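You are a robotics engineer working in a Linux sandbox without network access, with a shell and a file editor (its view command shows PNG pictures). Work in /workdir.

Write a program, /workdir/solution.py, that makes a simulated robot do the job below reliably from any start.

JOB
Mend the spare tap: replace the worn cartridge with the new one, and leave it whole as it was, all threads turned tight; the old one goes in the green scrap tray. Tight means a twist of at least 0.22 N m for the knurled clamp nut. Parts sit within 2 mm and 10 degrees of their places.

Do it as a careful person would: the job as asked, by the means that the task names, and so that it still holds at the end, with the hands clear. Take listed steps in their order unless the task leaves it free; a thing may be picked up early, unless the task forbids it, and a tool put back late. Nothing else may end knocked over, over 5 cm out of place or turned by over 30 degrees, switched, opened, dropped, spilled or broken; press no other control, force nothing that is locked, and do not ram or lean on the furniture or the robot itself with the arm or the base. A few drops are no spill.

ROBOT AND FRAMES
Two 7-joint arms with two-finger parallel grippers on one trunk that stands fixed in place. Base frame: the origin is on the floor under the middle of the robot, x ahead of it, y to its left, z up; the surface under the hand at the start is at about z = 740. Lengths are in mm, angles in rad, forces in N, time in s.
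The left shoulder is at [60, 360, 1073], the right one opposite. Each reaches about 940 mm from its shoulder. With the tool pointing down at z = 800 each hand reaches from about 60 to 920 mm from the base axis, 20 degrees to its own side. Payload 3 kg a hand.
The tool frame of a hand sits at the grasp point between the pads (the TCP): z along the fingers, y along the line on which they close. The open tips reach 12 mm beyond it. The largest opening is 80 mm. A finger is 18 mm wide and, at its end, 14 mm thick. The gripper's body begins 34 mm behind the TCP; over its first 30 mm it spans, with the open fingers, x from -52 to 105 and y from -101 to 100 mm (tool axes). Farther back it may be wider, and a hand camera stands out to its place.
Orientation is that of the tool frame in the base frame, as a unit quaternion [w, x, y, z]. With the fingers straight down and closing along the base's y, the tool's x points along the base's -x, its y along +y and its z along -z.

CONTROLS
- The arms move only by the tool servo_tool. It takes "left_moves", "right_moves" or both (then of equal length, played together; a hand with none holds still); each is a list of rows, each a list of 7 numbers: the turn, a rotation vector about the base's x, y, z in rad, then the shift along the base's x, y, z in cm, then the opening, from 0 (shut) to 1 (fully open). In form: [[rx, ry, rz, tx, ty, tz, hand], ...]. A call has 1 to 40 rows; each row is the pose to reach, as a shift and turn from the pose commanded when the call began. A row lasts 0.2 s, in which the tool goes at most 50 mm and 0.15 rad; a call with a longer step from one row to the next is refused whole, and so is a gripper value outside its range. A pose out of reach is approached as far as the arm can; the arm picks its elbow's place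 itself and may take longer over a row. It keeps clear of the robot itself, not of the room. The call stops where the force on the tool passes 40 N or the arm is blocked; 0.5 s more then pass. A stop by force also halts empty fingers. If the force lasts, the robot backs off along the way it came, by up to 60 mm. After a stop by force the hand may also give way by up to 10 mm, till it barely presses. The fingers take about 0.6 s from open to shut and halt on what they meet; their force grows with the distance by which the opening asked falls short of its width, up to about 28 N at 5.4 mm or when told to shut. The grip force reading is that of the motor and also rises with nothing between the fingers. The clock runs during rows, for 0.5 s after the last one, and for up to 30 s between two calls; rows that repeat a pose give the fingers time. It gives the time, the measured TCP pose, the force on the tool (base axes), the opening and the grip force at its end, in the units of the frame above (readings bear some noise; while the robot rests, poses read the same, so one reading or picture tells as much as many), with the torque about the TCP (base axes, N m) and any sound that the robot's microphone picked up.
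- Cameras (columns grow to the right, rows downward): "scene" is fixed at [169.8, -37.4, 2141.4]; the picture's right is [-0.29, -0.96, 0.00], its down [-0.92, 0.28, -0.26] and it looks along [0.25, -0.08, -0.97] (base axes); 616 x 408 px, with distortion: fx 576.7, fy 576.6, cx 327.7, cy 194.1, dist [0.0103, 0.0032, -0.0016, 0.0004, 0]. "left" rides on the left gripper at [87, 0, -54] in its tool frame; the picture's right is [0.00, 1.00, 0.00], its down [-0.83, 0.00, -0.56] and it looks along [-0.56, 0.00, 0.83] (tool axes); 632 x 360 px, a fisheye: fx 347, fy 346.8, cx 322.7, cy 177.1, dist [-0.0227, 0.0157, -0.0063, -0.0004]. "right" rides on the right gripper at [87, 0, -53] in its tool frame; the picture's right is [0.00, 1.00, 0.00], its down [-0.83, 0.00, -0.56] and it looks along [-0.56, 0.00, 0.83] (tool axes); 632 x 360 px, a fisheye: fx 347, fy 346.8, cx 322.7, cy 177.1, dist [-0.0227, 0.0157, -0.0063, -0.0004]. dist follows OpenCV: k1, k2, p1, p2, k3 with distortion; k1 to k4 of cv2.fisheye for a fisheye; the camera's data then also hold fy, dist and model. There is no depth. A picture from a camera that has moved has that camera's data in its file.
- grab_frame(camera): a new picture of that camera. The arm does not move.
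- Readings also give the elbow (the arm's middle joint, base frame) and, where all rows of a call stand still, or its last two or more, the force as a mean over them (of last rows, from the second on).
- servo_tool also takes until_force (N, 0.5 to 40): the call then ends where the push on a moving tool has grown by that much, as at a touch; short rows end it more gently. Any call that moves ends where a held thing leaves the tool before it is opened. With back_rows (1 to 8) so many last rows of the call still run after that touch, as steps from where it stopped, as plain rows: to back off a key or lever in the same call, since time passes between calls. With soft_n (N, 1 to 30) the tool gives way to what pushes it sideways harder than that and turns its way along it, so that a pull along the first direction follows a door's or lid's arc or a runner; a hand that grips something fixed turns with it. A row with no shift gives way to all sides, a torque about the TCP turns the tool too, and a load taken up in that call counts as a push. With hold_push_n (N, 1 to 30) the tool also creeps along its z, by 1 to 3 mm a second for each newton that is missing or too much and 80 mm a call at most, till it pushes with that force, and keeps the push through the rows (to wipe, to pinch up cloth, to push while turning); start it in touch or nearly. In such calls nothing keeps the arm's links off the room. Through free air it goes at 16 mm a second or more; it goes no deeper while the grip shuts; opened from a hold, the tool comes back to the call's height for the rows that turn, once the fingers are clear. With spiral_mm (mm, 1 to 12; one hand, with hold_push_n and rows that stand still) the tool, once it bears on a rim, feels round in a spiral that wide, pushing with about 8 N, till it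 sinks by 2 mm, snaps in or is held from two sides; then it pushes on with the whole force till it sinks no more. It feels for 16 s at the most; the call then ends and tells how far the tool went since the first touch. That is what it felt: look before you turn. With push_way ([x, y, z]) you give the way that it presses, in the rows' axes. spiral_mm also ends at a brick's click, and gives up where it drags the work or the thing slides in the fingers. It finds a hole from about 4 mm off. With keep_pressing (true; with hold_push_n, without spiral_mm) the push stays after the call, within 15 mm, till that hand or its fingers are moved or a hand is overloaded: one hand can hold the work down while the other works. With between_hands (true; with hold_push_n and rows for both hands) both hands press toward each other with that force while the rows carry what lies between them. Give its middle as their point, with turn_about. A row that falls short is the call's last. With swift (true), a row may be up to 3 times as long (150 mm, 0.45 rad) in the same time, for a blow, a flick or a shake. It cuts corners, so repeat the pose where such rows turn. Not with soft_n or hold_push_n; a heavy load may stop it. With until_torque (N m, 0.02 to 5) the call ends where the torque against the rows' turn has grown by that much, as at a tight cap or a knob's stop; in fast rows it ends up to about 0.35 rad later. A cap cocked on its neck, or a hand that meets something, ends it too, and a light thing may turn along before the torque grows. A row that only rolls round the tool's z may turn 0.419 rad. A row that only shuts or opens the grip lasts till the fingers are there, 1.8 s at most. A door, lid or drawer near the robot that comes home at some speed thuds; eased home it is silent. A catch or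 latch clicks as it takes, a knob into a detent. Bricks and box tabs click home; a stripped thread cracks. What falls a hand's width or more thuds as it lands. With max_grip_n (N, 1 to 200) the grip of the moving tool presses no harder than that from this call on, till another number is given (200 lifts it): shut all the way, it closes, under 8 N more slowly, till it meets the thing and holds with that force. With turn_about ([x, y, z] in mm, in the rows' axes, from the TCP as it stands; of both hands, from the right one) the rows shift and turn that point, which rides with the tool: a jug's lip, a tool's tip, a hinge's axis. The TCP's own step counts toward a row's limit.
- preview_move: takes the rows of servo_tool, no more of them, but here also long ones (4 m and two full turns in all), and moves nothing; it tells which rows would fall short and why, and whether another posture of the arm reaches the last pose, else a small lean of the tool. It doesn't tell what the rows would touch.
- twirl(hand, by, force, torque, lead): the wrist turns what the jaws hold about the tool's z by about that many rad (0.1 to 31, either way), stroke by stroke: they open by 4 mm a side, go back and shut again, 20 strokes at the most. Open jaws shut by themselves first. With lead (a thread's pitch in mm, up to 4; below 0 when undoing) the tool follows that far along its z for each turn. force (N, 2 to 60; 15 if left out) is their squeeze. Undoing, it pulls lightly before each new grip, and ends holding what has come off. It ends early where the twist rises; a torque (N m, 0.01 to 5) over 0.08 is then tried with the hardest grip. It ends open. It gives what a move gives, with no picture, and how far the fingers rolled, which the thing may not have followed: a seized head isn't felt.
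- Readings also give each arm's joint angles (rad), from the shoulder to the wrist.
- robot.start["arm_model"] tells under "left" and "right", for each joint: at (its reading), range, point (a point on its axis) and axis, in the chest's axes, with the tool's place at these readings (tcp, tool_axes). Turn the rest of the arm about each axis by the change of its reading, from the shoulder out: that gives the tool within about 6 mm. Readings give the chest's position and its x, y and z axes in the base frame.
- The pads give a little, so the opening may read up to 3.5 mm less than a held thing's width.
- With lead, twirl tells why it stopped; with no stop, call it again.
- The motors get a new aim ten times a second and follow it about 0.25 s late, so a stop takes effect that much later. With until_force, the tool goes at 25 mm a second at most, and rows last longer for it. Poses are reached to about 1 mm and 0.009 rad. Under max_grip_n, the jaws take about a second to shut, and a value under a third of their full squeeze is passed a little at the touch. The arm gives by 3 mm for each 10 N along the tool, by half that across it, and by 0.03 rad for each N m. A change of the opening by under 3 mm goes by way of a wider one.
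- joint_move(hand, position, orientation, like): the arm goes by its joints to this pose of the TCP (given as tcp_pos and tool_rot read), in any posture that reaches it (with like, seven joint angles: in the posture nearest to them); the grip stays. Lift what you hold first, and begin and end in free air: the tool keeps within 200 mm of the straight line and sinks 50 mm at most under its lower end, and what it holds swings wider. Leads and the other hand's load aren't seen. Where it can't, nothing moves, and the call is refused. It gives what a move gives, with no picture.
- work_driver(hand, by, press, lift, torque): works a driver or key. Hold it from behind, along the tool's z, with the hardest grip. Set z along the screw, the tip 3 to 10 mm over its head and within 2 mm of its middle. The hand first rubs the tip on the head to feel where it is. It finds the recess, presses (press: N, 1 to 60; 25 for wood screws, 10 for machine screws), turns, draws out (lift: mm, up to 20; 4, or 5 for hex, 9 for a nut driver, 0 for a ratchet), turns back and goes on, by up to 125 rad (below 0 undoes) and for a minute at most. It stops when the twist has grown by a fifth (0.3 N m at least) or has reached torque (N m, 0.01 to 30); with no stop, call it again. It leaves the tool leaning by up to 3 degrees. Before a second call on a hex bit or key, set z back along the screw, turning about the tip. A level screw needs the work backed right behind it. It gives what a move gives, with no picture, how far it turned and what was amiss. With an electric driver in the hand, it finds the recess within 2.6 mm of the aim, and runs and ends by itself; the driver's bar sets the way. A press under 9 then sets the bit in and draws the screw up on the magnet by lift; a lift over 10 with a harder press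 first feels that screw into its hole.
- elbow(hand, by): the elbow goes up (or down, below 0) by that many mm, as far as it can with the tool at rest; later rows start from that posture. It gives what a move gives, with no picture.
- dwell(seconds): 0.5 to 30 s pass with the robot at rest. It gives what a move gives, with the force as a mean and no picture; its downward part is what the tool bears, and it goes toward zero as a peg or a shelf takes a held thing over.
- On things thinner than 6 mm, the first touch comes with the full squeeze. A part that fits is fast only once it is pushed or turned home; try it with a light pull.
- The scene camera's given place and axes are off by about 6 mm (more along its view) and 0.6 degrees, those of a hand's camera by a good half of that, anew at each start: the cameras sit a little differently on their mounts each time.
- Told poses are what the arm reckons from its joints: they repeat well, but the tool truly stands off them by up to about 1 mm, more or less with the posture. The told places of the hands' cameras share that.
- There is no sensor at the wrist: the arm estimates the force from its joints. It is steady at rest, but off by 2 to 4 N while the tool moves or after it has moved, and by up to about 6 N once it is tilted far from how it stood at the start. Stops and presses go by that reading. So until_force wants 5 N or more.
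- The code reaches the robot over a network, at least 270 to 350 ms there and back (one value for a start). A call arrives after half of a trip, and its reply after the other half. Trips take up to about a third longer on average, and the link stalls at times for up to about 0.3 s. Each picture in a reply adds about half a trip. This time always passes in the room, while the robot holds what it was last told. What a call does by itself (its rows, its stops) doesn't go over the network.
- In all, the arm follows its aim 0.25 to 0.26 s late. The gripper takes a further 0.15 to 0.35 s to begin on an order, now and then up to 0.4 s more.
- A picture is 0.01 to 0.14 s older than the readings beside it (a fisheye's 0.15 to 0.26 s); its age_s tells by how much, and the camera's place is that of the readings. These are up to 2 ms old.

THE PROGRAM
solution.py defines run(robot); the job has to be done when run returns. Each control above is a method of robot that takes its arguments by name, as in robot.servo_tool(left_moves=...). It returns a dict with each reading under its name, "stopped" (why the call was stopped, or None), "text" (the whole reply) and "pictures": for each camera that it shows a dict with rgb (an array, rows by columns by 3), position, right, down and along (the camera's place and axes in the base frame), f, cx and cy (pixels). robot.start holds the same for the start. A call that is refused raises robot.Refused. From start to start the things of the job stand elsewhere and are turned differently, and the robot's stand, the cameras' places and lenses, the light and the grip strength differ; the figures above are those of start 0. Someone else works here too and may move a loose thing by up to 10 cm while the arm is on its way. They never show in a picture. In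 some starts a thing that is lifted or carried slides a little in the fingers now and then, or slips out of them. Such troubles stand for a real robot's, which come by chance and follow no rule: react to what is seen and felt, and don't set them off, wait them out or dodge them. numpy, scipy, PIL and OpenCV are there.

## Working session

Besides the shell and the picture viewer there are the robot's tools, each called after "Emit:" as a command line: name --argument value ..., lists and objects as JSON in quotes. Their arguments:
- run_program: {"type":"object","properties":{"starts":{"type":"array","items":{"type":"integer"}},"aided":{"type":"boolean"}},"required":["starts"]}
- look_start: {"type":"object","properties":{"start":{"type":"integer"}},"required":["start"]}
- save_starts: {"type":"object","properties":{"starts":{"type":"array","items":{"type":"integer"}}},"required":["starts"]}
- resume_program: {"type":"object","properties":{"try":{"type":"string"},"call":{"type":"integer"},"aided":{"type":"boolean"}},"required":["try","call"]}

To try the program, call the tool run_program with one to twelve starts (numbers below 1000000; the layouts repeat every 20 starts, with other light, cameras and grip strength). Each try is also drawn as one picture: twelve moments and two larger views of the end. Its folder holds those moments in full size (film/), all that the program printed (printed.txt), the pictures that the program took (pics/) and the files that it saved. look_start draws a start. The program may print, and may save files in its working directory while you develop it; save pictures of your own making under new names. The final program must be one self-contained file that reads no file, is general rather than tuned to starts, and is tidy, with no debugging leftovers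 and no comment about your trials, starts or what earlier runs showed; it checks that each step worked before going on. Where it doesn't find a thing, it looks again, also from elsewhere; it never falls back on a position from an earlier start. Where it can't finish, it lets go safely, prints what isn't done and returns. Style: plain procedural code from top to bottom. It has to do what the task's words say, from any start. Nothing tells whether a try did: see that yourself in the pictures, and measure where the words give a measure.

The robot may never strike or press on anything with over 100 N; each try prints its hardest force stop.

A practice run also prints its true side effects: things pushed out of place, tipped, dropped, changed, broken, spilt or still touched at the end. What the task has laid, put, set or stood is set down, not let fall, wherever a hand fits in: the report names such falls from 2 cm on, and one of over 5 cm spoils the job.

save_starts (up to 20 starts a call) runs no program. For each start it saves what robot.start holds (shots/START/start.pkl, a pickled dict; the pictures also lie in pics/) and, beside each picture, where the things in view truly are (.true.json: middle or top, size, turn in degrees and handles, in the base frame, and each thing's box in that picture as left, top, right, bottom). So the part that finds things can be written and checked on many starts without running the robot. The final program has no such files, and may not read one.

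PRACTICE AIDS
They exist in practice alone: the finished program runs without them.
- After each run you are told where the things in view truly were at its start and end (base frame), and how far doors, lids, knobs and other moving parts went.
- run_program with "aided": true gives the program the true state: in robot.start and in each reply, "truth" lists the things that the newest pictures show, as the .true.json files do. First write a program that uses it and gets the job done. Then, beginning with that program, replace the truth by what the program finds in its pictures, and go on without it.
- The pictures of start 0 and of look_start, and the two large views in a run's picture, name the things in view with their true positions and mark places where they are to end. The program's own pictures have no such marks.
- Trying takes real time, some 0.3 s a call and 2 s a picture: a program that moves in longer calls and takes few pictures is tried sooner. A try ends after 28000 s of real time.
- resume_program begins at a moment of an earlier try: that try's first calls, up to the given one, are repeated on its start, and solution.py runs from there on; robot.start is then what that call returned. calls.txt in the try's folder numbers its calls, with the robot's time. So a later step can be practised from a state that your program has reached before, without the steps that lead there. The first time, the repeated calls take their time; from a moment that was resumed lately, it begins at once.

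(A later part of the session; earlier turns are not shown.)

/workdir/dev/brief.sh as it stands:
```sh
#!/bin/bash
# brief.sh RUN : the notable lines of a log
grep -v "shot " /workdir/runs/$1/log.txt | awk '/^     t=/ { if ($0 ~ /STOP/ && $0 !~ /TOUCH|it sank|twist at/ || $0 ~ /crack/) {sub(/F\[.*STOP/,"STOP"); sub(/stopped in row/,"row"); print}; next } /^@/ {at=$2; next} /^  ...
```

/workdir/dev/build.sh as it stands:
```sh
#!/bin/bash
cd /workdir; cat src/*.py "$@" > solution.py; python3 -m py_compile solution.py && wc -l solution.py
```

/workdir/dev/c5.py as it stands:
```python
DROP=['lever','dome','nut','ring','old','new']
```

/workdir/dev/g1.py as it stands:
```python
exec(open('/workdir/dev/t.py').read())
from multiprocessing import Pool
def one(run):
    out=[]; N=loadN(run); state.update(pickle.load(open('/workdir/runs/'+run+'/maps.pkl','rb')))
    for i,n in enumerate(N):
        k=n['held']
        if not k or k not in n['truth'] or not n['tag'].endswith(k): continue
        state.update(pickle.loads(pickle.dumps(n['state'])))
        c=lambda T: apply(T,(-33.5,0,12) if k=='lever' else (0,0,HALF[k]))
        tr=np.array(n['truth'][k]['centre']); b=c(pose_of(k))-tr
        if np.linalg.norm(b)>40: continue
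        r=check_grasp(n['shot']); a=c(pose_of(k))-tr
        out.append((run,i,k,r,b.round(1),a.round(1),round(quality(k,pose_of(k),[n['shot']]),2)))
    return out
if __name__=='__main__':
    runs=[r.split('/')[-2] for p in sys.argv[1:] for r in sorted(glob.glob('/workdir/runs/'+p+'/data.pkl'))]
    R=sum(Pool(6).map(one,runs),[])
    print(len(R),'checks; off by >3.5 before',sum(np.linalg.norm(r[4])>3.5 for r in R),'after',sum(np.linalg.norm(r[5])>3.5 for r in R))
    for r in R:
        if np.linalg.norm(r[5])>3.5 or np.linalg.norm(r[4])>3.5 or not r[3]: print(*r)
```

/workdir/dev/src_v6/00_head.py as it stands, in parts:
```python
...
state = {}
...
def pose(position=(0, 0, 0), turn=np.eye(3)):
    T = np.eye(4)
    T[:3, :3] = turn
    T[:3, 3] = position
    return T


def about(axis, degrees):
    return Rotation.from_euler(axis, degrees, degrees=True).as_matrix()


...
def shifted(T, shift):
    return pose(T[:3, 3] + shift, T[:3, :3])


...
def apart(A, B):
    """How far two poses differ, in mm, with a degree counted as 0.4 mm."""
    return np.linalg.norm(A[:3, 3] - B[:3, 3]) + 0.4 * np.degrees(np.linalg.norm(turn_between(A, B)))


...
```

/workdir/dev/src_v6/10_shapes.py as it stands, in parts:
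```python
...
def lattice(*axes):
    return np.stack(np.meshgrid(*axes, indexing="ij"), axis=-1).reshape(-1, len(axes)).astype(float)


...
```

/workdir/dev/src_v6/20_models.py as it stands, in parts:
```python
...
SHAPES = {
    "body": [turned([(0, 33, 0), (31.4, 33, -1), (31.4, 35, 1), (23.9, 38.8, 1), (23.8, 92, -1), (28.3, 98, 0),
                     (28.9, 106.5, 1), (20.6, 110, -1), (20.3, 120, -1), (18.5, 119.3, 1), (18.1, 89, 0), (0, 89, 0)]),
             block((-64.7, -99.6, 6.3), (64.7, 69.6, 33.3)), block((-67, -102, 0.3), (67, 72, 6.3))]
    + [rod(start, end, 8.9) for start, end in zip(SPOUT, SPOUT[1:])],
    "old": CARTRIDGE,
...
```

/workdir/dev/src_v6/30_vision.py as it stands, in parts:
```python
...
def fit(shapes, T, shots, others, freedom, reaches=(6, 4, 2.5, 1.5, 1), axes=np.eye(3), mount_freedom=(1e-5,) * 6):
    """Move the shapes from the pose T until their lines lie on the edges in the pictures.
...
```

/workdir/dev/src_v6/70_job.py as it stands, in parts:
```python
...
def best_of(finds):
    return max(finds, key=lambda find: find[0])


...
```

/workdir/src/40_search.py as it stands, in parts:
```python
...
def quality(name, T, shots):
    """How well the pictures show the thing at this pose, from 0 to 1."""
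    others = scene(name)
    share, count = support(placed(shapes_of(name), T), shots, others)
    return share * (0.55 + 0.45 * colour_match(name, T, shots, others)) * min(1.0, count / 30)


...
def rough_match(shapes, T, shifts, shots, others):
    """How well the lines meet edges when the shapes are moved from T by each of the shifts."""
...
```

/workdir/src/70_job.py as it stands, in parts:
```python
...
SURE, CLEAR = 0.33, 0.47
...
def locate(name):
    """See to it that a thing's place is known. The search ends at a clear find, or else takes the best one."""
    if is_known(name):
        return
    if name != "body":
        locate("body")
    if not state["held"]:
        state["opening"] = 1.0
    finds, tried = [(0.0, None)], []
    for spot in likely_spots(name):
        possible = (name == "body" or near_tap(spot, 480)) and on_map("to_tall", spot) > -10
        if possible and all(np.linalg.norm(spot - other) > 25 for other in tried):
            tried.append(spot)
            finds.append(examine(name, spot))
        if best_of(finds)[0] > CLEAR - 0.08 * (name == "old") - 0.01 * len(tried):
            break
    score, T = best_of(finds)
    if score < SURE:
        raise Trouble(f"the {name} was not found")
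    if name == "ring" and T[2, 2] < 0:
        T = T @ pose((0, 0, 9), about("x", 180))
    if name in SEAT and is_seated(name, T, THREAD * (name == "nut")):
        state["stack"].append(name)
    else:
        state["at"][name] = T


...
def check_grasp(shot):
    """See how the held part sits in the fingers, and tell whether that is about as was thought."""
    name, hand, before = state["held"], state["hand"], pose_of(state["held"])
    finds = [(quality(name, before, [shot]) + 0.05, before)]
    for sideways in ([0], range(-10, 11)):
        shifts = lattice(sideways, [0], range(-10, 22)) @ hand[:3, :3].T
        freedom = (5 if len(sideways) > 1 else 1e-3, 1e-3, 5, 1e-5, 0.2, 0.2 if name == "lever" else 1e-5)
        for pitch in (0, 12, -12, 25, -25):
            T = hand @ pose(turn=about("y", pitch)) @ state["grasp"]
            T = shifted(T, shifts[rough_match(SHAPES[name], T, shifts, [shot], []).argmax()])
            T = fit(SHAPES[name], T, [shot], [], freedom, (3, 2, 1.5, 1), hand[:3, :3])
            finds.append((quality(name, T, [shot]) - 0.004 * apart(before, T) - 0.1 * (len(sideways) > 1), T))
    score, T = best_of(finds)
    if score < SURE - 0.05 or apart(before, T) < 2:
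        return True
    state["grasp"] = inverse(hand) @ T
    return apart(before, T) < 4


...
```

View /workdir/dev/a.png

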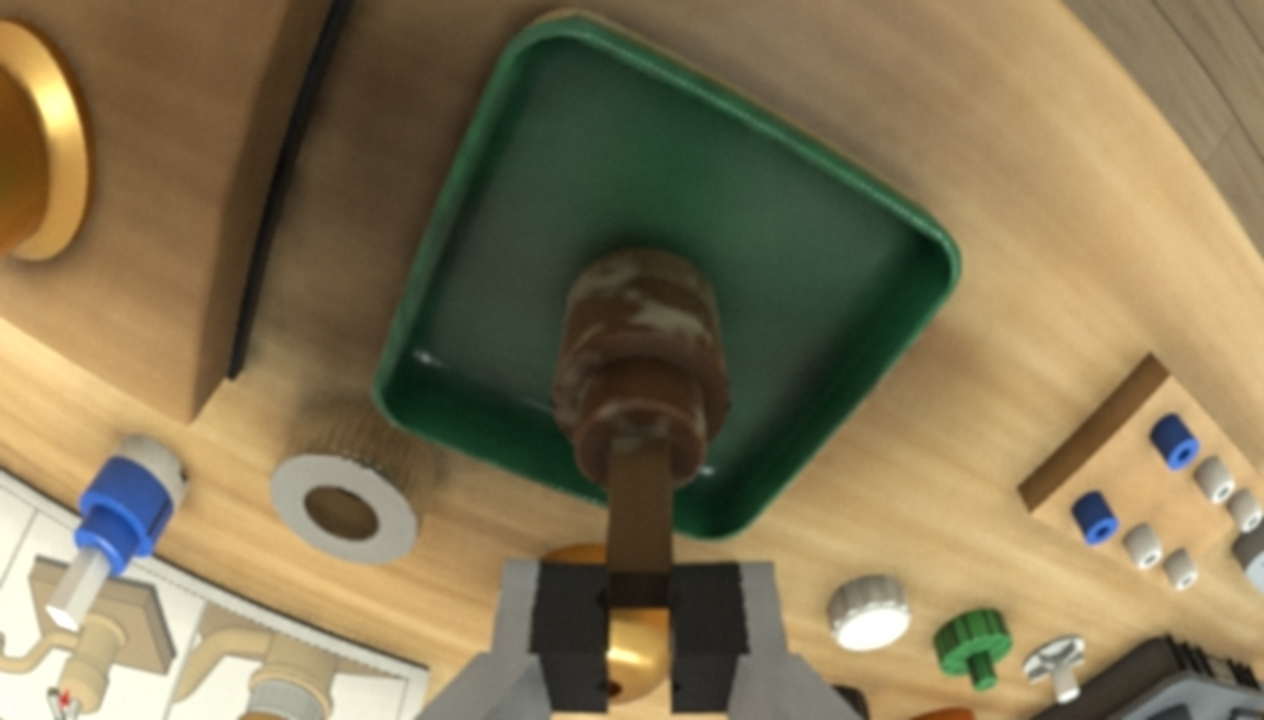

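```bash
cd /workdir && grep -n -A14 "^# pick old" runs/041_start210/log.txt | cut -c1-220; grep -n -A24 "^# set_down old" runs/041_start210/log.txt | cut -c1-200 | head -50
```

```text
161:# pick old
162-   plan_grasp old cost 3.5 hand [ 460.  -186.1  896.7] y-0 lean 0 fall 0.0 0.0s
163-     t=223 [ 440.9 -405.9  941.5] y50 t0 F[0.2, 0.8, 1.0] Tz0.14 w24.2 g0 q[-0.  -0.3 -0.1  2.7 -0.   0.7 -1. ] el=-367  
164-     t=225 [ 459.8 -185.9  941.7] y-0 t0 F[0.3, -0.6, 0.8] Tz0.00 w24.2 g0 q[ 0.1 -0.1  0.3  2.6  0.1  0.7  0.4] el=-330  
165-     shot 22
166-   confirm body True q=0.52 c=[ 460.1 -223.9  807.7] yaw 0.3 tilt 0.0  TRUE body(c=[460.0, -225.0, 808.0] yaw -90 tilt 0) 
167-     t=229 [ 459.9 -186.   896.6] y0 t0 F[0.8, 0.4, -0.3] Tz0.16 w24.2 g0 q[ 0.1 -0.   0.3  2.6  0.   0.5  0.4] el=-326  
168-     t=230 [ 459.9 -186.2  896.5] y0 t1 F[0.5, -0.6, -1.0] Tz0.18 w9.6 g36 q[ 0.1 -0.   0.3  2.6  0.   0.5  0.4] el=-327  
169-     t=234 [ 459.9 -186.3  957.9] y0 t1 F[1.0, -0.7, -2.7] Tz0.10 w8.8 g36 q[ 0.1 -0.2  0.3  2.6  0.1  0.7  0.3] el=-332  
170-     shot 23
171-   check_grasp old True q=0.25 c=[ 457.1 -186.1  918.9] yaw 0.2 tilt 11.6 | grasp [-4.4  0.  77.3] yaw -0.0 tilt 168.9 was [-0.  -0.  67.8] yaw -0.4 tilt 180.0 TRUE old(c=[460.0, -187.0, 912.0] yaw -90 tilt 1) 
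172-# set_down old
173-   plan_rest old cost 4.3 hand [438.3 -19.2 811.8] y30 lean 0 fall 0.0 0.0s
174-     t=237 [438.7 -18.7 958.1] y30 t0 F[-0.4, -1.3, -1.9] Tz0.02 w8.8 g36 q[ 0.3  0.1  0.5  2.3 -0.   0.8  0.2] el=-300  
175-     t=239 [437.9 -19.6 846.7] y30 t0 F[0.6, 0.2, 0.6] Tz0.06 w8.8 g36 q[ 0.3  0.3  0.4  2.4 -0.3  0.5  0.4] el=-279  
172:# set_down old
173-   plan_rest old cost 4.3 hand [438.3 -19.2 811.8] y30 lean 0 fall 0.0 0.0s
174-     t=237 [438.7 -18.7 958.1] y30 t0 F[-0.4, -1.3, -1.9] Tz0.02 w8.8 g36 q[ 0.3  0.1  0.5  2.3 -0.   0.8  0.2] el=-300  
175-     t=239 [437.9 -19.6 846.7] y30 t0 F[0.6, 0.2, 0.6] Tz0.06 w8.8 g36 q[ 0.3  0.3  0.4  2.4 -0.3  0.5  0.4] el=-279  
176-     shot 24
177-   check_grasp old True q=0.23 c=[436.2 -20.7 811. ] yaw 30.1 tilt 0.8 | grasp [ 1.5  0.  74.6] yaw 0.0 tilt 179.2 was [-0.  -0.  67.8] yaw -0.4 tilt 180.0 TRUE old(c=[438.0, -20.0, 797.0] yaw -60
178-   confirm tray True q=0.54 c=[437.7 -18.9 754. ] yaw 92.2 tilt 0.0  TRUE tray(c=[437.0, -18.0, 754.0] yaw 2 tilt 0) 
179-     t=242 [438.1 -19.3 831.7] y30 t0 F[-0.9, 0.3, 1.2] Tz0.01 w8.8 g36 q[ 0.3  0.3  0.4  2.4 -0.3  0.5  0.4] el=-274 STOP stopped in row 3: TOUCH 
180-     t=243 [437.8 -19.2 891.8] y30 t0 F[-0.1, 0.4, -1.9] Tz-0.13 w8.8 g36 q[ 0.3  0.2  0.5  2.4 -0.2  0.6  0.3] el=-289  
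181-  !! set_down old something is in the way
182-@ 124 scrap old
183:# set_down old
184-   plan_rest old cost 14.3 hand [437.8 -18.8 811.8] y190 lean 0 fall 0.0 0.1s
185-     t=245 [437.7 -18.9 897.4] y30 t0 F[0.6, 0.6, -2.9] Tz-0.01 w8.8 g36 q[ 0.3  0.2  0.5  2.4 -0.1  0.6  0.3] el=-290  
186-     t=250 [438.1 -19.1 898.1] y189 t0 F[0.5, -1.2, -1.0] Tz-0.01 w8.8 g36 q[-0.1  0.2  0.8  2.4 -0.3  0.6 -2.4] el=-311  
187-     t=251 [438.1 -19.  847. ] y190 t0 F[1.1, 0.3, -0.4] Tz0.09 w8.8 g36 q[ 0.   0.4  0.7  2.4 -0.5  0.5 -2.3] el=-306  
188-     shot 25
189-   check_grasp old True q=0.21 c=[441.7 -18.2 808.2] yaw -169.7 tilt 11.4 | grasp [-4.  -0.  77.1] yaw -0.0 tilt 168.6 was [-0.  -0.  67.8] yaw -0.4 tilt 180.0 TRUE old(c=[439.0, -18.0, 798.0] yaw
190-   confirm tray True q=0.50 c=[436.5 -18.6 754. ] yaw 92.0 tilt 0.0  TRUE tray(c=[437.0, -18.0, 754.0] yaw 2 tilt 0) 
191-     t=254 [437.2 -19.2 831.4] y190 t0 F[1.1, -0.7, -1.0] Tz0.09 w8.8 g36 q[ 0.   0.4  0.7  2.3 -0.5  0.5 -2.2] el=-304 STOP stopped in row 3: TOUCH 
192-     t=256 [437.6 -19.2 891.7] y190 t0 F[1.2, 0.7, -1.1] Tz0.06 w8.8 g36 q[-0.1  0.3  0.8  2.4 -0.3  0.6 -2.4] el=-312  
193-  !! set_down old something is in the way
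194-@ 130 scrap old
195:# set_down old
196-   plan_rest old cost 20.4 hand [426.1  -9.  811.8] y-50 lean 0 fall 0.0 0.2s
197-     t=257 [437.5 -19.1 897.6] y190 t0 F[-0.3, 0.1, -0.5] Tz-0.02 w8.8 g36 q[-0.1  0.2  0.8  2.4 -0.3  0.6 -2.4] el=-312  
198-     t=263 [429.7 -11.3 898. ] y22 t0 F[0.2, 0.3, -0.4] Tz0.00 w8.8 g36 q[ 0.3  0.2  0.4  2.4 -0.1  0.6  0.5] el=-286  
199-     t=266 [426.1  -9.3 897.4] y-50 t0 F[-1.1, 0.4, -0.1] Tz0.12 w8.8 g36 q[ 0.5  0.2  0.3  2.4 -0.1  0.6  1.7] el=-280  
200-     t=267 [426.3  -9.2 847.4] y-51 t0 F[-0.6, -0.3, -0.8] Tz0.20 w8.8 g36 q[ 0.5  0.3  0.3  2.4 -0.2  0.5  1.8] el=-263  
201-     shot 26
202-   check_grasp old True q=0.24 c=[421.4  -3.5 806.2] yaw -50.6 tilt 1.2 | grasp [ 8.3 -0.  80.2] yaw -0.0 tilt 178.9 was [-0.  -0.  67.8] yaw -0.4 tilt 180.0 TRUE old(c=[426.0, -9.0, 799.0] yaw -1
203-   confirm tray True q=0.52 c=[435.4 -18.2 754. ] yaw 92.2 tilt 0.0  TRUE tray(c=[437.0, -18.0, 754.0] yaw 2 tilt 0) 
204-     t=270 [425.7  -8.2 831.2] y-50 t0 F[-0.9, 0.7, 0.3] Tz-0.02 w8.8 g36 q[ 0.5  0.3  0.2  2.4 -0.2  0.5  1.8] el=-257 STOP stopped in row 3: TOUCH 
205-     t=272 [426.1  -8.9 891.1] y-50 t0 F[0.3, -0.2, -1.4] Tz0.01 w8.8 g36 q[ 0.5  0.2  0.3  2.4 -0.1  0.6  1.7] el=-278  
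206-  !! set_down old something is in the way
207-@ 137 scrap old
208:# set_down old
209-   plan_rest old cost 19.7 hand [425.8 -28.6 811.8] y110 lean 0 fall 0.0 0.2s
210-     t=273 [425.9  -9.  897.7] y-50 t0 F[-1.3, 1.1, -1.4] Tz-0.09 w8.8 g36 q[ 0.5  0.2  0.3  2.4 -0.1  0.6  1.7] el=-280  
211-     t=278 [425.9 -28.6 898.2] y110 t0 F[0.0, 0.0, -0.2] Tz0.11 w8.8 g36 q[ 0.2  0.1  0.6  2.4 -0.1  0.6 -1.1] el=-297  
212-     t=280 [425.7 -28.8 846.5] y110 t0 F[0.0, 0.4, -0.1] Tz0.08 w8.8 g36 q[ 0.2  0.3  0.5  2.4 -0.3  0.5 -1. ] el=-287  
213-     shot 27
214-   check_grasp old True q=0.28 c=[425.9 -29.  803.7] yaw 110.4 tilt 8.4 | grasp [-5.4 -0.  81.4] yaw -0.0 tilt 171.6 was [-0.  -0.  67.8] yaw -0.4 tilt 180.0 TRUE old(c=[426.0, -29.0, 798.0] yaw 2
215-   confirm tray True q=0.45 c=[437.1 -17.6 754. ] yaw 90.2 tilt 0.0  TRUE tray(c=[437.0, -18.0, 754.0] yaw 2 tilt 0) 
216-     t=283 [426.1 -29.  831.1] y110 t0 F[-0.6, -0.9, 0.9] Tz0.22 w8.8 g36 q[ 0.2  0.3  0.5  2.4 -0.3  0.5 -0.9] el=-284 STOP stopped in row 3: TOUCH 
217-     t=284 [425.8 -29.1 890.8] y110 t0 F[-0.5, -0.3, -2.4] Tz0.04 w8.8 g36 q[ 0.2  0.2  0.6  2.4 -0.2  0.6 -1.1] el=-297  
218-  !! set_down old something is in the way
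219-@ 143 scrap old
220:# set_down old
221-   plan_rest old cost 21.7 hand [447.1 -27.5 811.8] y-70 lean 0 fall 0.0 0.3s
```

```bash
cd /workdir && python3 - <<'EOF'
import re
p='src/70_job.py'; s=open(p).read()
old=s[s.index("    for sideways in ([0], range(-10, 11)):"):s.index("    score, T = best_of(finds)\n    if score < SURE - 0.05 or apart")]
new='''    for sideways in ([0], range(-10, 11)):
        shifts = lattice(sideways, [0], range(-5, 6)) @ hand[:3, :3].T
        freedom = (5 if len(sideways) > 1 else 1e-3, 1e-3, 5, 1e-5, 0.2, 0.2 if name == "lever" else 1e-5)
        for slid, pitch in itertools.product((-3, 7, 17), (0, 12, -12, 25, -25)):
            T = hand @ pose((0, 0, slid), about("y", pitch)) @ state["grasp"]
            T = shifted(T, shifts[rough_match(SHAPES[name], T, shifts, [shot], []).argmax()])
            T = fit(SHAPES[name], T, [shot], [], freedom, (3, 2, 1.5, 1), hand[:3, :3])
            finds.append((quality(name, T, [shot]) - 0.003 * apart(before, T) - 0.1 * (len(sideways) > 1), T))
'''
open('/tmp/70_before.py','w').write(s)
open(p,'w').write(s.replace(old,new))
EOF
sed -i 's/Pool(6)/Pool(2)/' dev/g1.py
time OMP_NUM_THREADS=1 python3 dev/g1.py '038*' '041*' '034*'
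```

```text
332 checks; off by >3.5 before 13 after 5
038_start49 44 lever False [-1.  -0.4  0.7] [ 0.6 -0.  -1.6] 0.4
038_start50 23 old False [-1.2  0.3 13. ] [-1.1  0.4 -0.7] 0.51
038_start50 24 old False [-0.8 -1.  17.3] [-0.9 -1.  -0.4] 0.46
041_start210 23 old False [ 0.2  0.9 17.1] [ 0.4  1.  -0.9] 0.45
041_start210 24 old False [ 0.   0.4 20.9] [-0.4  0.1 -0.7] 0.38
041_start210 25 old True [-0.9 -0.9 20.2] [-0.9 -0.9 20.2] 0.1
041_start210 26 old True [ 0.2 -0.3 19.6] [ 0.2 -0.3 19.6] 0.1
041_start210 27 old False [-0.2  0.3 19.7] [-0.2  0.4 -0.3] 0.34
041_start210 28 old True [ 0.  -0.2 18.8] [ 0.  -0.2 18.8] 0.11
041_start210 29 old False [ 0.1  0.3 19.7] [-0.3  0.9 -1.5] 0.44
041_start210 30 old True [ 0.  -0.2 19.2] [ 0.  -0.2 19.2] 0.14
041_start216 32 ring False [-0.4 -0.2  4.4] [-0.4 -0.2 -0.2] 0.6
034_start43 44 dome False [-1.1  1.7  6.6] [-1.4  1.4 -1.1] 0.42
034_start43 45 dome False [-2.7  0.6  6.9] [-1.8  1.6 -0.1] 0.61
034_start43 53 lever False [-1.7  1.1  0.2] [-0.   2.3 -2.7] 0.41
real	1m58.075s
user	3m40.137s
sys	0m1.720s
```

```bash
cd /workdir && python3 - <<'EOF'
p='src/70_job.py'; s=open(p).read()
s=s.replace('''            finds.append((quality(name, T, [shot]) - 0.003 * apart(before, T) - 0.1 * (len(sideways) > 1), T))
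''','''            doubt = min(0.004 * apart(before, T), 0.05) + 0.1 * (len(sideways) > 1)
            finds.append((quality(name, T, [shot]) - doubt, T))
''')
open(p,'w').write(s)
EOF
time OMP_NUM_THREADS=1 python3 dev/g1.py '038*' '041*' '034*'; cp src/70_job.py /tmp/70_new.py; cp /tmp/70_before.py src/70_job.py;  OMP_NUM_THREADS=1 python3 dev/g1.py '038*' '041*' '034*'; cp /tmp/70_new.py src/70_job.py
```

```text
332 checks; off by >3.5 before 13 after 4
038_start49 44 lever False [-1.  -0.4  0.7] [ 0.6 -0.  -1.6] 0.4
038_start50 23 old False [-1.2  0.3 13. ] [-1.1  0.4 -0.7] 0.51
038_start50 24 old False [-0.8 -1.  17.3] [-0.9 -1.  -0.4] 0.46
041_start210 23 old False [ 0.2  0.9 17.1] [ 0.4  1.  -0.9] 0.45
041_start210 24 old False [ 0.   0.4 20.9] [-0.4  0.1 -0.7] 0.38
041_start210 25 old False [-0.9 -0.9 20.2] [-2.6 -1.1 -5.2] 0.35
041_start210 26 old True [ 0.2 -0.3 19.6] [ 0.2 -0.3 19.6] 0.1
041_start210 27 old False [-0.2  0.3 19.7] [-0.2  0.4 -0.3] 0.34
041_start210 28 old True [ 0.  -0.2 18.8] [ 0.  -0.2 18.8] 0.11
041_start210 29 old False [ 0.1  0.3 19.7] [-0.3  0.9 -1.5] 0.44
041_start210 30 old False [ 0.  -0.2 19.2] [ 0.3 -0.4 -1.4] 0.34
041_start216 32 ring False [-0.4 -0.2  4.4] [-0.4 -0.2 -0.2] 0.6
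034_start43 44 dome False [-1.1  1.7  6.6] [-1.4  1.4 -1.1] 0.42
034_start43 45 dome False [-2.7  0.6  6.9] [-1.8  1.6 -0.1] 0.61
034_start43 53 lever False [-1.7  1.1  0.2] [-0.   2.3 -2.7] 0.41
332 checks; off by >3.5 before 13 after 12
038_start49 44 lever False [-1.  -0.4  0.7] [ 0.6  0.1 -2.4] 0.38
038_start50 23 old True [-1.2  0.3 13. ] [-1.2  0.3 13. ] 0.28
038_start50 24 old True [-0.8 -1.  17.3] [-0.8 -1.  17.3] 0.15
041_start210 23 old True [ 0.2  0.9 17.1] [ 0.2  0.9 17.1] 0.16
041_start210 24 old True [ 0.   0.4 20.9] [ 0.   0.4 20.9] 0.14
041_start210 25 old True [-0.9 -0.9 20.2] [-0.9 -0.9 20.2] 0.1
041_start210 26 old True [ 0.2 -0.3 19.6] [ 0.2 -0.3 19.6] 0.1
041_start210 27 old True [-0.2  0.3 19.7] [-0.2  0.3 19.7] 0.12
041_start210 28 old True [ 0.  -0.2 18.8] [ 0.  -0.2 18.8] 0.11
041_start210 29 old True [ 0.1  0.3 19.7] [ 0.1  0.3 19.7] 0.13
041_start210 30 old True [ 0.  -0.2 19.2] [ 0.  -0.2 19.2] 0.14
041_start216 32 ring False [-0.4 -0.2  4.4] [-0.4 -0.2 -0.2] 0.6
034_start43 44 dome True [-1.1  1.7  6.6] [-1.1  1.7  6.6] 0.11
034_start43 45 dome False [-2.7  0.6  6.9] [-2.   1.4  0.2] 0.41
034_start43 53 lever False [-1.7  1.1  0.2] [-0.   2.3 -2.7] 0.41
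real	1m58.666s
user	3m40.990s
sys	0m2.016s
```

```bash
cd /workdir && cp -r src dev/src_v7 && dev/build.sh dev/hook.py
```

```text
1897 solution.py
```

Emit:
run_program --starts '[56,57,58,59,60,61,62,63,64,66]' --aided true

```text
start 56: the program ran to its end; ended at 555 s after 264 calls; force stops 0; side effects: none; picture: runs/042_start56/film.png
truly, at the start (base frame, mm): new cartridge middle [634.0, -100.0, 779.0], turned 77.0 degrees; spare tap lever middle [476.0, -287.0, 902.0], turned -90.0 degrees; brass dome middle [510.0, -287.0, 869.0], turned -90.0 degrees; green scrap tray top [465.0, -122.0, 744.0], turned -90.0 degrees; spare tap body middle [510.0, -325.0, 808.0], turned -90.0 degrees; salt cap middle [655.0, 78.0, 756.0], turned -90.0 degrees; knurled hub nut middle [565.0, 28.0, 749.0], turned -90.0 degrees; salt strainer middle [565.0, 98.0, 756.0], turned -90.0 degrees; blue jet middle [475.0, 58.0, 757.0], turned -90.0 degrees; white jet middle [475.0, 103.0, 757.0], turned -90.0 degrees; blue jet middle [435.0, 58.0, 757.0], turned -90.0 degrees; pump cover middle [655.0, 173.0, 757.0], turned -90.0 degrees; green scrap tray middle [465.0, -122.0, 754.0], turned -90.0 degrees; white jet middle [435.0, 103.0, 757.0], turned -90.0 degrees; white jet middle [475.0, 148.0, 757.0], turned -90.0 degrees; tap leaflet middle [732.0, -354.0, 888.0], turned -104.0 degrees
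truly, at the end (base frame, mm): new cartridge middle [510.0, -286.0, 868.0], turned 90.0 degrees; spare tap lever middle [476.0, -287.0, 902.0], turned -90.0 degrees; brass dome middle [510.0, -287.0, 869.0], turned -90.0 degrees; worn cartridge middle [465.0, -124.0, 783.0], turned -60.0 degrees; green scrap tray top [465.0, -122.0, 744.0], turned -90.0 degrees; green scrap tray middle [465.0, -122.0, 754.0], turned -90.0 degrees; spare tap body middle [510.0, -325.0, 808.0], turned -90.0 degrees; blue jet middle [475.0, 58.0, 757.0], turned -90.0 degrees; blue jet middle [435.0, 58.0, 757.0], turned -90.0 degrees; knurled hub nut middle [565.0, 28.0, 749.0], turned -90.0 degrees; tap leaflet middle [732.0, -354.0, 888.0], turned -104.0 degrees; white jet middle [475.0, 103.0, 757.0], turned -90.0 degrees; white jet middle [435.0, 103.0, 757.0], turned -90.0 degrees; jet holder middle [455.0, 103.0, 747.0], turned -90.0 degrees; salt strainer middle [565.0, 98.0, 756.0], turned -90.0 degrees; salt cap middle [655.0, 78.0, 756.0], turned -90.0 degrees
The clamp nut holds a twist of 0.44 N m.
The tap is mended.

start 57: the program ran to its end; ended at 539 s after 263 calls; force stops 0; side effects: none; picture: runs/042_start57/film.png
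truly, at the start (base frame, mm): new cartridge middle [598.0, -86.0, 779.0], turned -100.0 degrees; spare tap lever middle [426.0, -187.0, 902.0], turned -90.0 degrees; brass dome middle [460.0, -187.0, 869.0], turned -90.0 degrees; green scrap tray top [415.0, -22.0, 744.0], turned -90.0 degrees; tap leaflet middle [710.0, -227.0, 888.0], turned -89.0 degrees; blue jet middle [385.0, 158.0, 757.0], turned -90.0 degrees; green scrap tray middle [415.0, -22.0, 754.0], turned -90.0 degrees; blue jet middle [425.0, 158.0, 757.0], turned -90.0 degrees; white jet middle [385.0, 203.0, 757.0], turned -90.0 degrees; spare tap body middle [460.0, -225.0, 808.0], turned -90.0 degrees; white jet middle [425.0, 203.0, 757.0], turned -90.0 degrees; jet holder middle [405.0, 203.0, 747.0], turned -90.0 degrees; white jet middle [385.0, 248.0, 757.0], turned -90.0 degrees
truly, at the end (base frame, mm): new cartridge middle [460.0, -186.0, 868.0], turned -90.0 degrees; spare tap lever middle [426.0, -186.0, 902.0], turned -90.0 degrees; brass dome middle [460.0, -187.0, 869.0], turned -90.0 degrees; worn cartridge middle [416.0, -22.0, 783.0], turned -60.0 degrees; green scrap tray top [415.0, -22.0, 744.0], turned -90.0 degrees; green scrap tray middle [415.0, -22.0, 754.0], turned -90.0 degrees; spare tap body middle [460.0, -225.0, 808.0], turned -90.0 degrees; blue jet middle [425.0, 158.0, 757.0], turned -90.0 degrees; blue jet middle [385.0, 158.0, 757.0], turned -90.0 degrees; knurled hub nut middle [515.0, 128.0, 749.0], turned -90.0 degrees; white jet middle [425.0, 203.0, 757.0], turned -90.0 degrees; white jet middle [385.0, 203.0, 757.0], turned -90.0 degrees; tap leaflet middle [710.0, -227.0, 888.0], turned -89.0 degrees; jet holder middle [405.0, 203.0, 747.0],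 turned -90.0 degrees; salt strainer middle [515.0, 198.0, 756.0], turned -90.0 degrees; salt cap middle [605.0, 178.0, 756.0], turned -90.0 degrees
The clamp nut holds a twist of 0.37 N m.
The tap is mended.

start 58: the program ran to its end; ended at 554 s after 267 calls; force stops 0; side effects: none; picture: runs/042_start58/film.png
truly, at the start (base frame, mm): new cartridge middle [577.0, 7.0, 779.0], turned -108.0 degrees; spare tap lever middle [426.0, -187.0, 902.0], turned -90.0 degrees; brass dome middle [460.0, -187.0, 869.0], turned -90.0 degrees; green scrap tray top [449.0, 9.0, 744.0], turned 70.0 degrees; tap leaflet middle [652.0, -273.0, 888.0], turned -101.0 degrees; spare tap body middle [460.0, -225.0, 808.0], turned -90.0 degrees; knurled hub nut middle [515.0, 128.0, 749.0], turned -90.0 degrees; salt cap middle [605.0, 178.0, 756.0], turned -90.0 degrees; blue jet middle [425.0, 158.0, 757.0], turned -90.0 degrees; salt strainer middle [515.0, 198.0, 756.0], turned -90.0 degrees; white jet middle [425.0, 203.0, 757.0], turned -90.0 degrees; blue jet middle [385.0, 158.0, 757.0], turned -90.0 degrees; white jet middle [425.0, 248.0, 757.0], turned -90.0 degrees; white jet middle [385.0, 203.0, 757.0], turned -90.0 degrees; pump cover middle [605.0, 273.0, 757.0], turned -90.0 degrees; green scrap tray middle [449.0, 9.0, 754.0], turned 70.0 degrees
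truly, at the end (base frame, mm): new cartridge middle [461.0, -187.0, 868.0], turned -90.0 degrees; spare tap lever middle [427.0, -187.0, 902.0], turned -90.0 degrees; brass dome middle [460.0, -187.0, 869.0], turned -88.0 degrees; worn cartridge middle [450.0, 7.0, 783.0], turned -60.0 degrees; green scrap tray top [449.0, 9.0, 744.0], turned 70.0 degrees; green scrap tray middle [449.0, 9.0, 754.0], turned 70.0 degrees; spare tap body middle [460.0, -225.0, 808.0], turned -90.0 degrees; blue jet middle [425.0, 158.0, 757.0], turned -90.0 degrees; knurled hub nut middle [515.0, 128.0, 749.0], turned -90.0 degrees; blue jet middle [385.0, 158.0, 757.0], turned -90.0 degrees; white jet middle [425.0, 203.0, 757.0], turned -90.0 degrees; tap leaflet middle [652.0, -273.0, 888.0], turned -101.0 degrees; white jet middle [385.0, 203.0, 757.0], turned -90.0 degrees; salt strainer middle [515.0, 198.0, 756.0], turned -90.0 degrees; jet holder middle [405.0, 203.0, 747.0], turned -90.0 degrees; salt cap middle [605.0, 178.0, 756.0], turned -90.0 degrees
ring: it slid in the fingers
The clamp nut holds a twist of 0.56 N m.
The tap is mended.

start 59: the program ran to its end; ended at 552 s after 265 calls; force stops 0; side effects: none; picture: runs/042_start59/film.png
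truly, at the start (base frame, mm): new cartridge middle [633.0, -34.0, 779.0], turned 88.0 degrees; spare tap lever middle [526.0, -187.0, 902.0], turned -90.0 degrees; brass dome middle [560.0, -187.0, 869.0], turned -90.0 degrees; green scrap tray top [515.0, -22.0, 744.0], turned -90.0 degrees; tap leaflet middle [725.0, -305.0, 888.0], turned -95.0 degrees; blue jet middle [525.0, 158.0, 757.0], turned -90.0 degrees; blue jet middle [485.0, 158.0, 757.0], turned -90.0 degrees; white jet middle [525.0, 203.0, 757.0], turned -90.0 degrees; white jet middle [485.0, 203.0, 757.0], turned -90.0 degrees; white jet middle [525.0, 248.0, 757.0], turned -90.0 degrees; jet holder middle [505.0, 203.0, 747.0], turned -90.0 degrees; knurled hub nut middle [615.0, 128.0, 749.0], turned -90.0 degrees; white jet middle [485.0, 248.0, 757.0], turned -90.0 degrees; salt strainer middle [615.0, 198.0, 756.0], turned -90.0 degrees; spare tap body middle [560.0, -225.0, 808.0], turned -90.0 degrees; green scrap tray middle [515.0, -22.0, 754.0], turned -90.0 degrees
truly, at the end (base frame, mm): new cartridge middle [560.0, -187.0, 868.0], turned 91.0 degrees; spare tap lever middle [526.0, -188.0, 902.0], turned -89.0 degrees; brass dome middle [560.0, -187.0, 869.0], turned -90.0 degrees; worn cartridge middle [513.0, -23.0, 783.0], turned -60.0 degrees; green scrap tray top [515.0, -22.0, 744.0], turned -90.0 degrees; green scrap tray middle [515.0, -22.0, 754.0], turned -90.0 degrees; spare tap body middle [560.0, -225.0, 808.0], turned -90.0 degrees; blue jet middle [525.0, 158.0, 757.0], turned -90.0 degrees; blue jet middle [485.0, 158.0, 757.0], turned -90.0 degrees; knurled hub nut middle [615.0, 128.0, 749.0], turned -90.0 degrees; tap leaflet middle [725.0, -305.0, 888.0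], turned -95.0 degrees; white jet middle [525.0, 203.0, 757.0], turned -90.0 degrees; white jet middle [485.0, 203.0, 757.0], turned -90.0 degrees; jet holder middle [505.0, 203.0, 747.0], turned -90.0 degrees; salt strainer middle [615.0, 198.0, 756.0], turned -90.0 degrees; salt cap middle [705.0, 178.0, 756.0], turned -90.0 degrees
The clamp nut holds a twist of 0.30 N m.
The tap is mended.

start 60: the program ran to its end; ended at 579 s after 288 calls; force stops 0; side effects: none; picture: runs/042_start60/film.png
truly, at the start (base frame, mm): new cartridge middle [442.0, -17.0, 779.0], turned 126.0 degrees; spare tap lever middle [526.0, -187.0, 902.0], turned -90.0 degrees; brass dome middle [560.0, -187.0, 869.0], turned -90.0 degrees; green scrap tray top [677.0, -4.0, 744.0], turned 94.0 degrees; blue jet middle [525.0, 158.0, 757.0], turned -90.0 degrees; blue jet middle [485.0, 158.0, 757.0], turned -90.0 degrees; white jet middle [525.0, 203.0, 757.0], turned -90.0 degrees; white jet middle [485.0, 203.0, 757.0], turned -90.0 degrees; jet holder middle [505.0, 203.0, 747.0], turned -90.0 degrees; white jet middle [525.0, 248.0, 757.0], turned -90.0 degrees; white jet middle [485.0, 248.0, 757.0], turned -90.0 degrees; knurled hub nut middle [615.0, 128.0, 749.0], turned -90.0 degrees; salt strainer middle [615.0, 198.0, 756.0], turned -90.0 degrees; pump impeller middle [615.0, 278.0, 754.0], turned -90.0 degrees; salt cap middle [705.0, 178.0, 756.0], turned -90.0 degrees; green scrap tray middle [677.0, -4.0, 754.0], turned 94.0 degrees
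truly, at the end (base frame, mm): new cartridge middle [561.0, -186.0, 868.0], turned 91.0 degrees; spare tap lever middle [527.0, -187.0, 902.0], turned -89.0 degrees; brass dome middle [560.0, -186.0, 869.0], turned -90.0 degrees; worn cartridge middle [674.0, -4.0, 783.0], turned -60.0 degrees; green scrap tray top [677.0, -4.0, 744.0], turned 94.0 degrees; green scrap tray middle [677.0, -4.0, 754.0], turned 94.0 degrees; tap leaflet middle [789.0, -294.0, 888.0], turned -93.0 degrees; knurled hub nut middle [615.0, 128.0, 749.0], turned -90.0 degrees; spare tap body middle [560.0, -224.0, 808.0], turned -90.0 degrees; salt cap middle [705.0, 178.0, 756.0], turned -90.0 degrees; blue jet middle [525.0, 158.0, 757.0], turned -90.0 degrees; salt strainer middle [615.0, 198.0, 756.0], turned -90.0 degrees; blue jet middle [485.0, 158.0, 757.0], turned -90.0 degrees; white jet middle [525.0, 203.0, 757.0], turned -90.0 degrees; white jet middle [485.0, 203.0, 757.0], turned -90.0 degrees; jet holder middle [505.0, 203.0, 747.0], turned -90.0 degrees
The clamp nut holds a twist of 0.26 N m.
The tap is mended.

start 61: the program ran to its end; ended at 609 s after 287 calls; force stops 0; side effects: none; picture: runs/042_start61/film.png
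truly, at the start (base frame, mm): new cartridge middle [402.0, -197.0, 779.0], turned 8.0 degrees; spare tap lever middle [476.0, -187.0, 902.0], turned -90.0 degrees; brass dome middle [510.0, -187.0, 869.0], turned -90.0 degrees; green scrap tray top [465.0, -22.0, 744.0], turned -90.0 degrees; blue jet middle [435.0, 158.0, 757.0], turned -90.0 degrees; blue jet middle [475.0, 158.0, 757.0], turned -90.0 degrees; green scrap tray middle [465.0, -22.0, 754.0], turned -90.0 degrees; white jet middle [435.0, 203.0, 757.0], turned -90.0 degrees; white jet middle [475.0, 203.0, 757.0], turned -90.0 degrees; jet holder middle [455.0, 203.0, 747.0], turned -90.0 degrees; knurled hub nut middle [565.0, 128.0, 749.0], turned -90.0 degrees; white jet middle [435.0, 248.0, 757.0], turned -90.0 degrees; white jet middle [475.0, 248.0, 757.0], turned -90.0 degrees; salt strainer middle [565.0, 198.0, 756.0], turned -90.0 degrees; spare tap body middle [510.0, -225.0, 808.0], turned -90.0 degrees; tap leaflet middle [732.0, -248.0, 888.0], turned -85.0 degrees
truly, at the end (base frame, mm): new cartridge middle [510.0, -186.0, 868.0], turned 89.0 degrees; spare tap lever middle [476.0, -186.0, 902.0], turned -90.0 degrees; brass dome middle [510.0, -186.0, 869.0], turned -90.0 degrees; worn cartridge middle [465.0, -23.0, 783.0], turned -60.0 degrees; green scrap tray top [465.0, -22.0, 744.0], turned -90.0 degrees; green scrap tray middle [465.0, -22.0, 754.0], turned -90.0 degrees; spare tap body middle [509.0, -224.0, 808.0], turned -90.0 degrees; blue jet middle [475.0, 158.0, 757.0], turned -90.0 degrees; blue jet middle [435.0, 158.0, 757.0], turned -90.0 degrees; knurled hub nut middle [565.0, 128.0, 749.0], turned -90.0 degrees; tap leaflet middle [732.0, -248.0, 888.0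], turned -85.0 degrees; white jet middle [475.0, 203.0, 757.0], turned -90.0 degrees; white jet middle [435.0, 203.0, 757.0], turned -90.0 degrees; jet holder middle [455.0, 203.0, 747.0], turned -90.0 degrees; salt strainer middle [565.0, 198.0, 756.0], turned -90.0 degrees; salt cap middle [655.0, 178.0, 756.0], turned -90.0 degrees
The clamp nut holds a twist of 0.22 N m.
The tap is mended.

start 62: the program ran to its end; ended at 539 s after 263 calls; force stops 0; side effects: none; picture: runs/042_start62/film.png
truly, at the start (base frame, mm): new cartridge middle [635.0, -75.0, 779.0], turned -35.0 degrees; spare tap lever middle [526.0, -237.0, 902.0], turned -90.0 degrees; brass dome middle [560.0, -237.0, 869.0], turned -90.0 degrees; green scrap tray top [515.0, -72.0, 744.0], turned -90.0 degrees; blue jet middle [485.0, 108.0, 757.0], turned -90.0 degrees; blue jet middle [525.0, 108.0, 757.0], turned -90.0 degrees; spare tap body middle [560.0, -275.0, 808.0], turned -90.0 degrees; white jet middle [485.0, 153.0, 757.0], turned -90.0 degrees; white jet middle [525.0, 153.0, 757.0], turned -90.0 degrees; green scrap tray middle [515.0, -72.0, 754.0], turned -90.0 degrees; tap leaflet middle [808.0, -323.0, 888.0], turned -89.0 degrees; jet holder middle [505.0, 153.0, 747.0], turned -90.0 degrees; knurled hub nut middle [615.0, 78.0, 749.0], turned -90.0 degrees; white jet middle [485.0, 198.0, 757.0], turned -90.0 degrees; white jet middle [525.0, 198.0, 757.0], turned -90.0 degrees; salt strainer middle [615.0, 148.0, 756.0], turned -90.0 degrees
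truly, at the end (base frame, mm): new cartridge middle [560.0, -237.0, 868.0], turned -90.0 degrees; spare tap lever middle [526.0, -237.0, 902.0], turned -90.0 degrees; brass dome middle [560.0, -237.0, 869.0], turned -86.0 degrees; worn cartridge middle [515.0, -71.0, 783.0], turned -60.0 degrees; green scrap tray top [515.0, -72.0, 744.0], turned -90.0 degrees; green scrap tray middle [515.0, -72.0, 754.0], turned -90.0 degrees; spare tap body middle [560.0, -275.0, 808.0], turned -90.0 degrees; blue jet middle [525.0, 108.0, 757.0], turned -90.0 degrees; blue jet middle [485.0, 108.0, 757.0], turned -90.0 degrees; knurled hub nut middle [615.0, 78.0, 749.0], turned -90.0 degrees; white jet middle [525.0, 153.0, 757.0], turned -90.0 degrees; white jet middle [485.0, 153.0, 757.0], turned -90.0 degrees; jet holder middle [505.0, 153.0, 747.0], turned -90.0 degrees; salt strainer middle [615.0, 148.0, 756.0], turned -90.0 degrees; tap leaflet middle [808.0, -323.0, 888.0], turned -89.0 degrees; salt cap middle [705.0, 128.0, 756.0], turned -90.0 degrees
The clamp nut holds a twist of 0.31 N m.
The tap is mended.

start 63: the program ran to its end; ended at 565 s after 276 calls; force stops 0; side effects: none; picture: runs/042_start63/film.png
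truly, at the start (base frame, mm): new cartridge middle [763.0, -110.0, 779.0], turned 158.0 degrees; spare tap lever middle [576.0, -187.0, 902.0], turned -90.0 degrees; brass dome middle [610.0, -187.0, 869.0], turned -90.0 degrees; green scrap tray top [697.0, 42.0, 744.0], turned -179.0 degrees; blue jet middle [575.0, 158.0, 757.0], turned -90.0 degrees; white jet middle [575.0, 203.0, 757.0], turned -90.0 degrees; white jet middle [575.0, 248.0, 757.0], turned -90.0 degrees; blue jet middle [535.0, 158.0, 757.0], turned -90.0 degrees; white jet middle [535.0, 203.0, 757.0], turned -90.0 degrees; salt strainer middle [665.0, 198.0, 756.0], turned -90.0 degrees; knurled hub nut middle [665.0, 128.0, 749.0], turned -90.0 degrees; white jet middle [535.0, 248.0, 757.0], turned -90.0 degrees; jet holder middle [555.0, 203.0, 747.0], turned -90.0 degrees; salt cap middle [755.0, 178.0, 756.0], turned -90.0 degrees; pump impeller middle [665.0, 278.0, 754.0], turned -90.0 degrees; pump cover middle [755.0, 273.0, 757.0], turned -90.0 degrees
truly, at the end (base frame, mm): new cartridge middle [609.0, -186.0, 868.0], turned -90.0 degrees; spare tap lever middle [576.0, -187.0, 902.0], turned -90.0 degrees; brass dome middle [609.0, -187.0, 869.0], turned -90.0 degrees; worn cartridge middle [694.0, 41.0, 783.0], turned -60.0 degrees; green scrap tray top [697.0, 42.0, 744.0], turned -179.0 degrees; green scrap tray middle [697.0, 42.0, 754.0], turned -179.0 degrees; knurled hub nut middle [665.0, 128.0, 749.0], turned -90.0 degrees; salt cap middle [755.0, 178.0, 756.0], turned -90.0 degrees; blue jet middle [575.0, 158.0, 757.0], turned -90.0 degrees; salt strainer middle [665.0, 198.0, 756.0], turned -90.0 degrees; blue jet middle [535.0, 158.0, 757.0], turned -90.0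 degrees; white jet middle [575.0, 203.0, 757.0], turned -90.0 degrees; spare tap body middle [610.0, -225.0, 808.0], turned -90.0 degrees; white jet middle [535.0, 203.0, 757.0], turned -90.0 degrees; jet holder middle [555.0, 203.0, 747.0], turned -90.0 degrees; white jet middle [575.0, 248.0, 757.0], turned -90.0 degrees
The clamp nut holds a twist of 0.40 N m.
The tap is mended.

start 64: the program ran to its end; ended at 540 s after 266 calls; force stops 0; side effects: none; picture: runs/042_start64/film.png
truly, at the start (base frame, mm): new cartridge middle [663.0, 62.0, 779.0], turned -9.0 degrees; spare tap lever middle [526.0, -187.0, 902.0], turned -90.0 degrees; brass dome middle [560.0, -187.0, 869.0], turned -90.0 degrees; green scrap tray top [515.0, -22.0, 744.0], turned -90.0 degrees; blue jet middle [525.0, 158.0, 757.0], turned -90.0 degrees; blue jet middle [485.0, 158.0, 757.0], turned -90.0 degrees; white jet middle [525.0, 203.0, 757.0], turned -90.0 degrees; white jet middle [485.0, 203.0, 757.0], turned -90.0 degrees; white jet middle [525.0, 248.0, 757.0], turned -90.0 degrees; white jet middle [485.0, 248.0, 757.0], turned -90.0 degrees; jet holder middle [505.0, 203.0, 747.0], turned -90.0 degrees; spare tap body middle [560.0, -225.0, 808.0], turned -90.0 degrees; knurled hub nut middle [615.0, 128.0, 749.0], turned -90.0 degrees; salt strainer middle [615.0, 198.0, 756.0], turned -90.0 degrees; green scrap tray middle [515.0, -22.0, 754.0], turned -90.0 degrees; salt cap middle [705.0, 178.0, 756.0], turned -90.0 degrees
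truly, at the end (base frame, mm): new cartridge middle [560.0, -186.0, 868.0], turned 90.0 degrees; spare tap lever middle [526.0, -186.0, 902.0], turned -90.0 degrees; brass dome middle [560.0, -187.0, 869.0], turned -90.0 degrees; worn cartridge middle [514.0, -23.0, 783.0], turned -60.0 degrees; green scrap tray top [515.0, -22.0, 744.0], turned -90.0 degrees; green scrap tray middle [515.0, -22.0, 754.0], turned -90.0 degrees; spare tap body middle [560.0, -225.0, 808.0], turned -90.0 degrees; tap leaflet middle [800.0, -101.0, 888.0], turned -97.0 degrees; blue jet middle [525.0, 158.0, 757.0], turned -90.0 degrees; blue jet middle [485.0, 158.0, 757.0], turned -90.0 degrees; knurled hub nut middle [615.0, 128.0, 749.0], turned -90.0 degrees; white jet middle [525.0, 203.0, 757.0], turned -90.0 degrees; white jet middle [485.0, 203.0, 757.0], turned -90.0 degrees; jet holder middle [505.0, 203.0, 747.0], turned -90.0 degrees; salt strainer middle [615.0, 198.0, 756.0], turned -90.0 degrees; salt cap middle [705.0, 178.0, 756.0], turned -90.0 degrees
The clamp nut holds a twist of 0.29 N m.
The tap is mended.

start 66: the program ran to its end; ended at 604 s after 287 calls; force stops 0; side effects: none; picture: runs/042_start66/film.png
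truly, at the start (base frame, mm): new cartridge middle [693.0, -38.0, 779.0], turned -121.0 degrees; spare tap lever middle [526.0, -187.0, 902.0], turned -90.0 degrees; brass dome middle [560.0, -187.0, 869.0], turned -90.0 degrees; green scrap tray top [515.0, -22.0, 744.0], turned -90.0 degrees; tap leaflet middle [764.0, -295.0, 888.0], turned -78.0 degrees; spare tap body middle [560.0, -225.0, 808.0], turned -90.0 degrees; salt cap middle [705.0, 178.0, 756.0], turned -90.0 degrees; knurled hub nut middle [615.0, 128.0, 749.0], turned -90.0 degrees; salt strainer middle [615.0, 198.0, 756.0], turned -90.0 degrees; pump cover middle [705.0, 273.0, 757.0], turned -90.0 degrees; blue jet middle [525.0, 158.0, 757.0], turned -90.0 degrees; white jet middle [525.0, 203.0, 757.0], turned -90.0 degrees; pump impeller middle [615.0, 278.0, 754.0], turned -90.0 degrees; white jet middle [525.0, 248.0, 757.0], turned -90.0 degrees; blue jet middle [485.0, 158.0, 757.0], turned -90.0 degrees; white jet middle [485.0, 203.0, 757.0], turned -90.0 degrees
truly, at the end (base frame, mm): new cartridge middle [559.0, -187.0, 868.0], turned -90.0 degrees; spare tap lever middle [526.0, -187.0, 902.0], turned -90.0 degrees; brass dome middle [560.0, -187.0, 869.0], turned -91.0 degrees; worn cartridge middle [515.0, -23.0, 783.0], turned -60.0 degrees; green scrap tray top [515.0, -22.0, 744.0], turned -90.0 degrees; green scrap tray middle [515.0, -22.0, 754.0], turned -90.0 degrees; spare tap body middle [559.0, -225.0, 808.0], turned -90.0 degrees; blue jet middle [525.0, 158.0, 757.0], turned -90.0 degrees; blue jet middle [485.0, 158.0, 757.0], turned -90.0 degrees; knurled hub nut middle [615.0, 128.0, 749.0], turned -90.0 degrees; white jet middle [525.0, 203.0, 757.0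], turned -90.0 degrees; white jet middle [485.0, 203.0, 757.0], turned -90.0 degrees; tap leaflet middle [764.0, -295.0, 888.0], turned -78.0 degrees; jet holder middle [505.0, 203.0, 747.0], turned -90.0 degrees; salt strainer middle [615.0, 198.0, 756.0], turned -90.0 degrees; salt cap middle [705.0, 178.0, 756.0], turned -90.0 degrees
The clamp nut holds a twist of 0.26 N m.
The tap is mended.
```

```bash
cd /workdir; for s in 56 57 58 59 60 61 62 63 64 66; do echo "== $s"; dev/brief.sh 042_start$s 150; done; dev/build.sh dev/hook.py dev/c5.py
```

```text
== 56
== 57
== 58
 check_grasp ring False q=0.59 c=[358.8 -67.5 774.3] yaw 0 tilt 2.1 TRUE ring(c=[359, -67, 775] yaw -90 tilt 0) 
 !! set_down ring it slid in the fingers (@96)
== 59
== 60
== 61
== 62
== 63
 examine ring 0.79 q=0.79 c=[577.5 -87.5 743.6] yaw 0.1 tilt 1 TRUE ring(c=[578, -88, 744] yaw -170 tilt 0) 1.2s
 confirm ring False q=0.79 c=[577.5 -87.5 743.6] yaw 0 tilt 1 TRUE ring(c=[578, -88, 744] yaw -170 tilt 0) 1.2s
== 64
== 66
1898 solution.py
```

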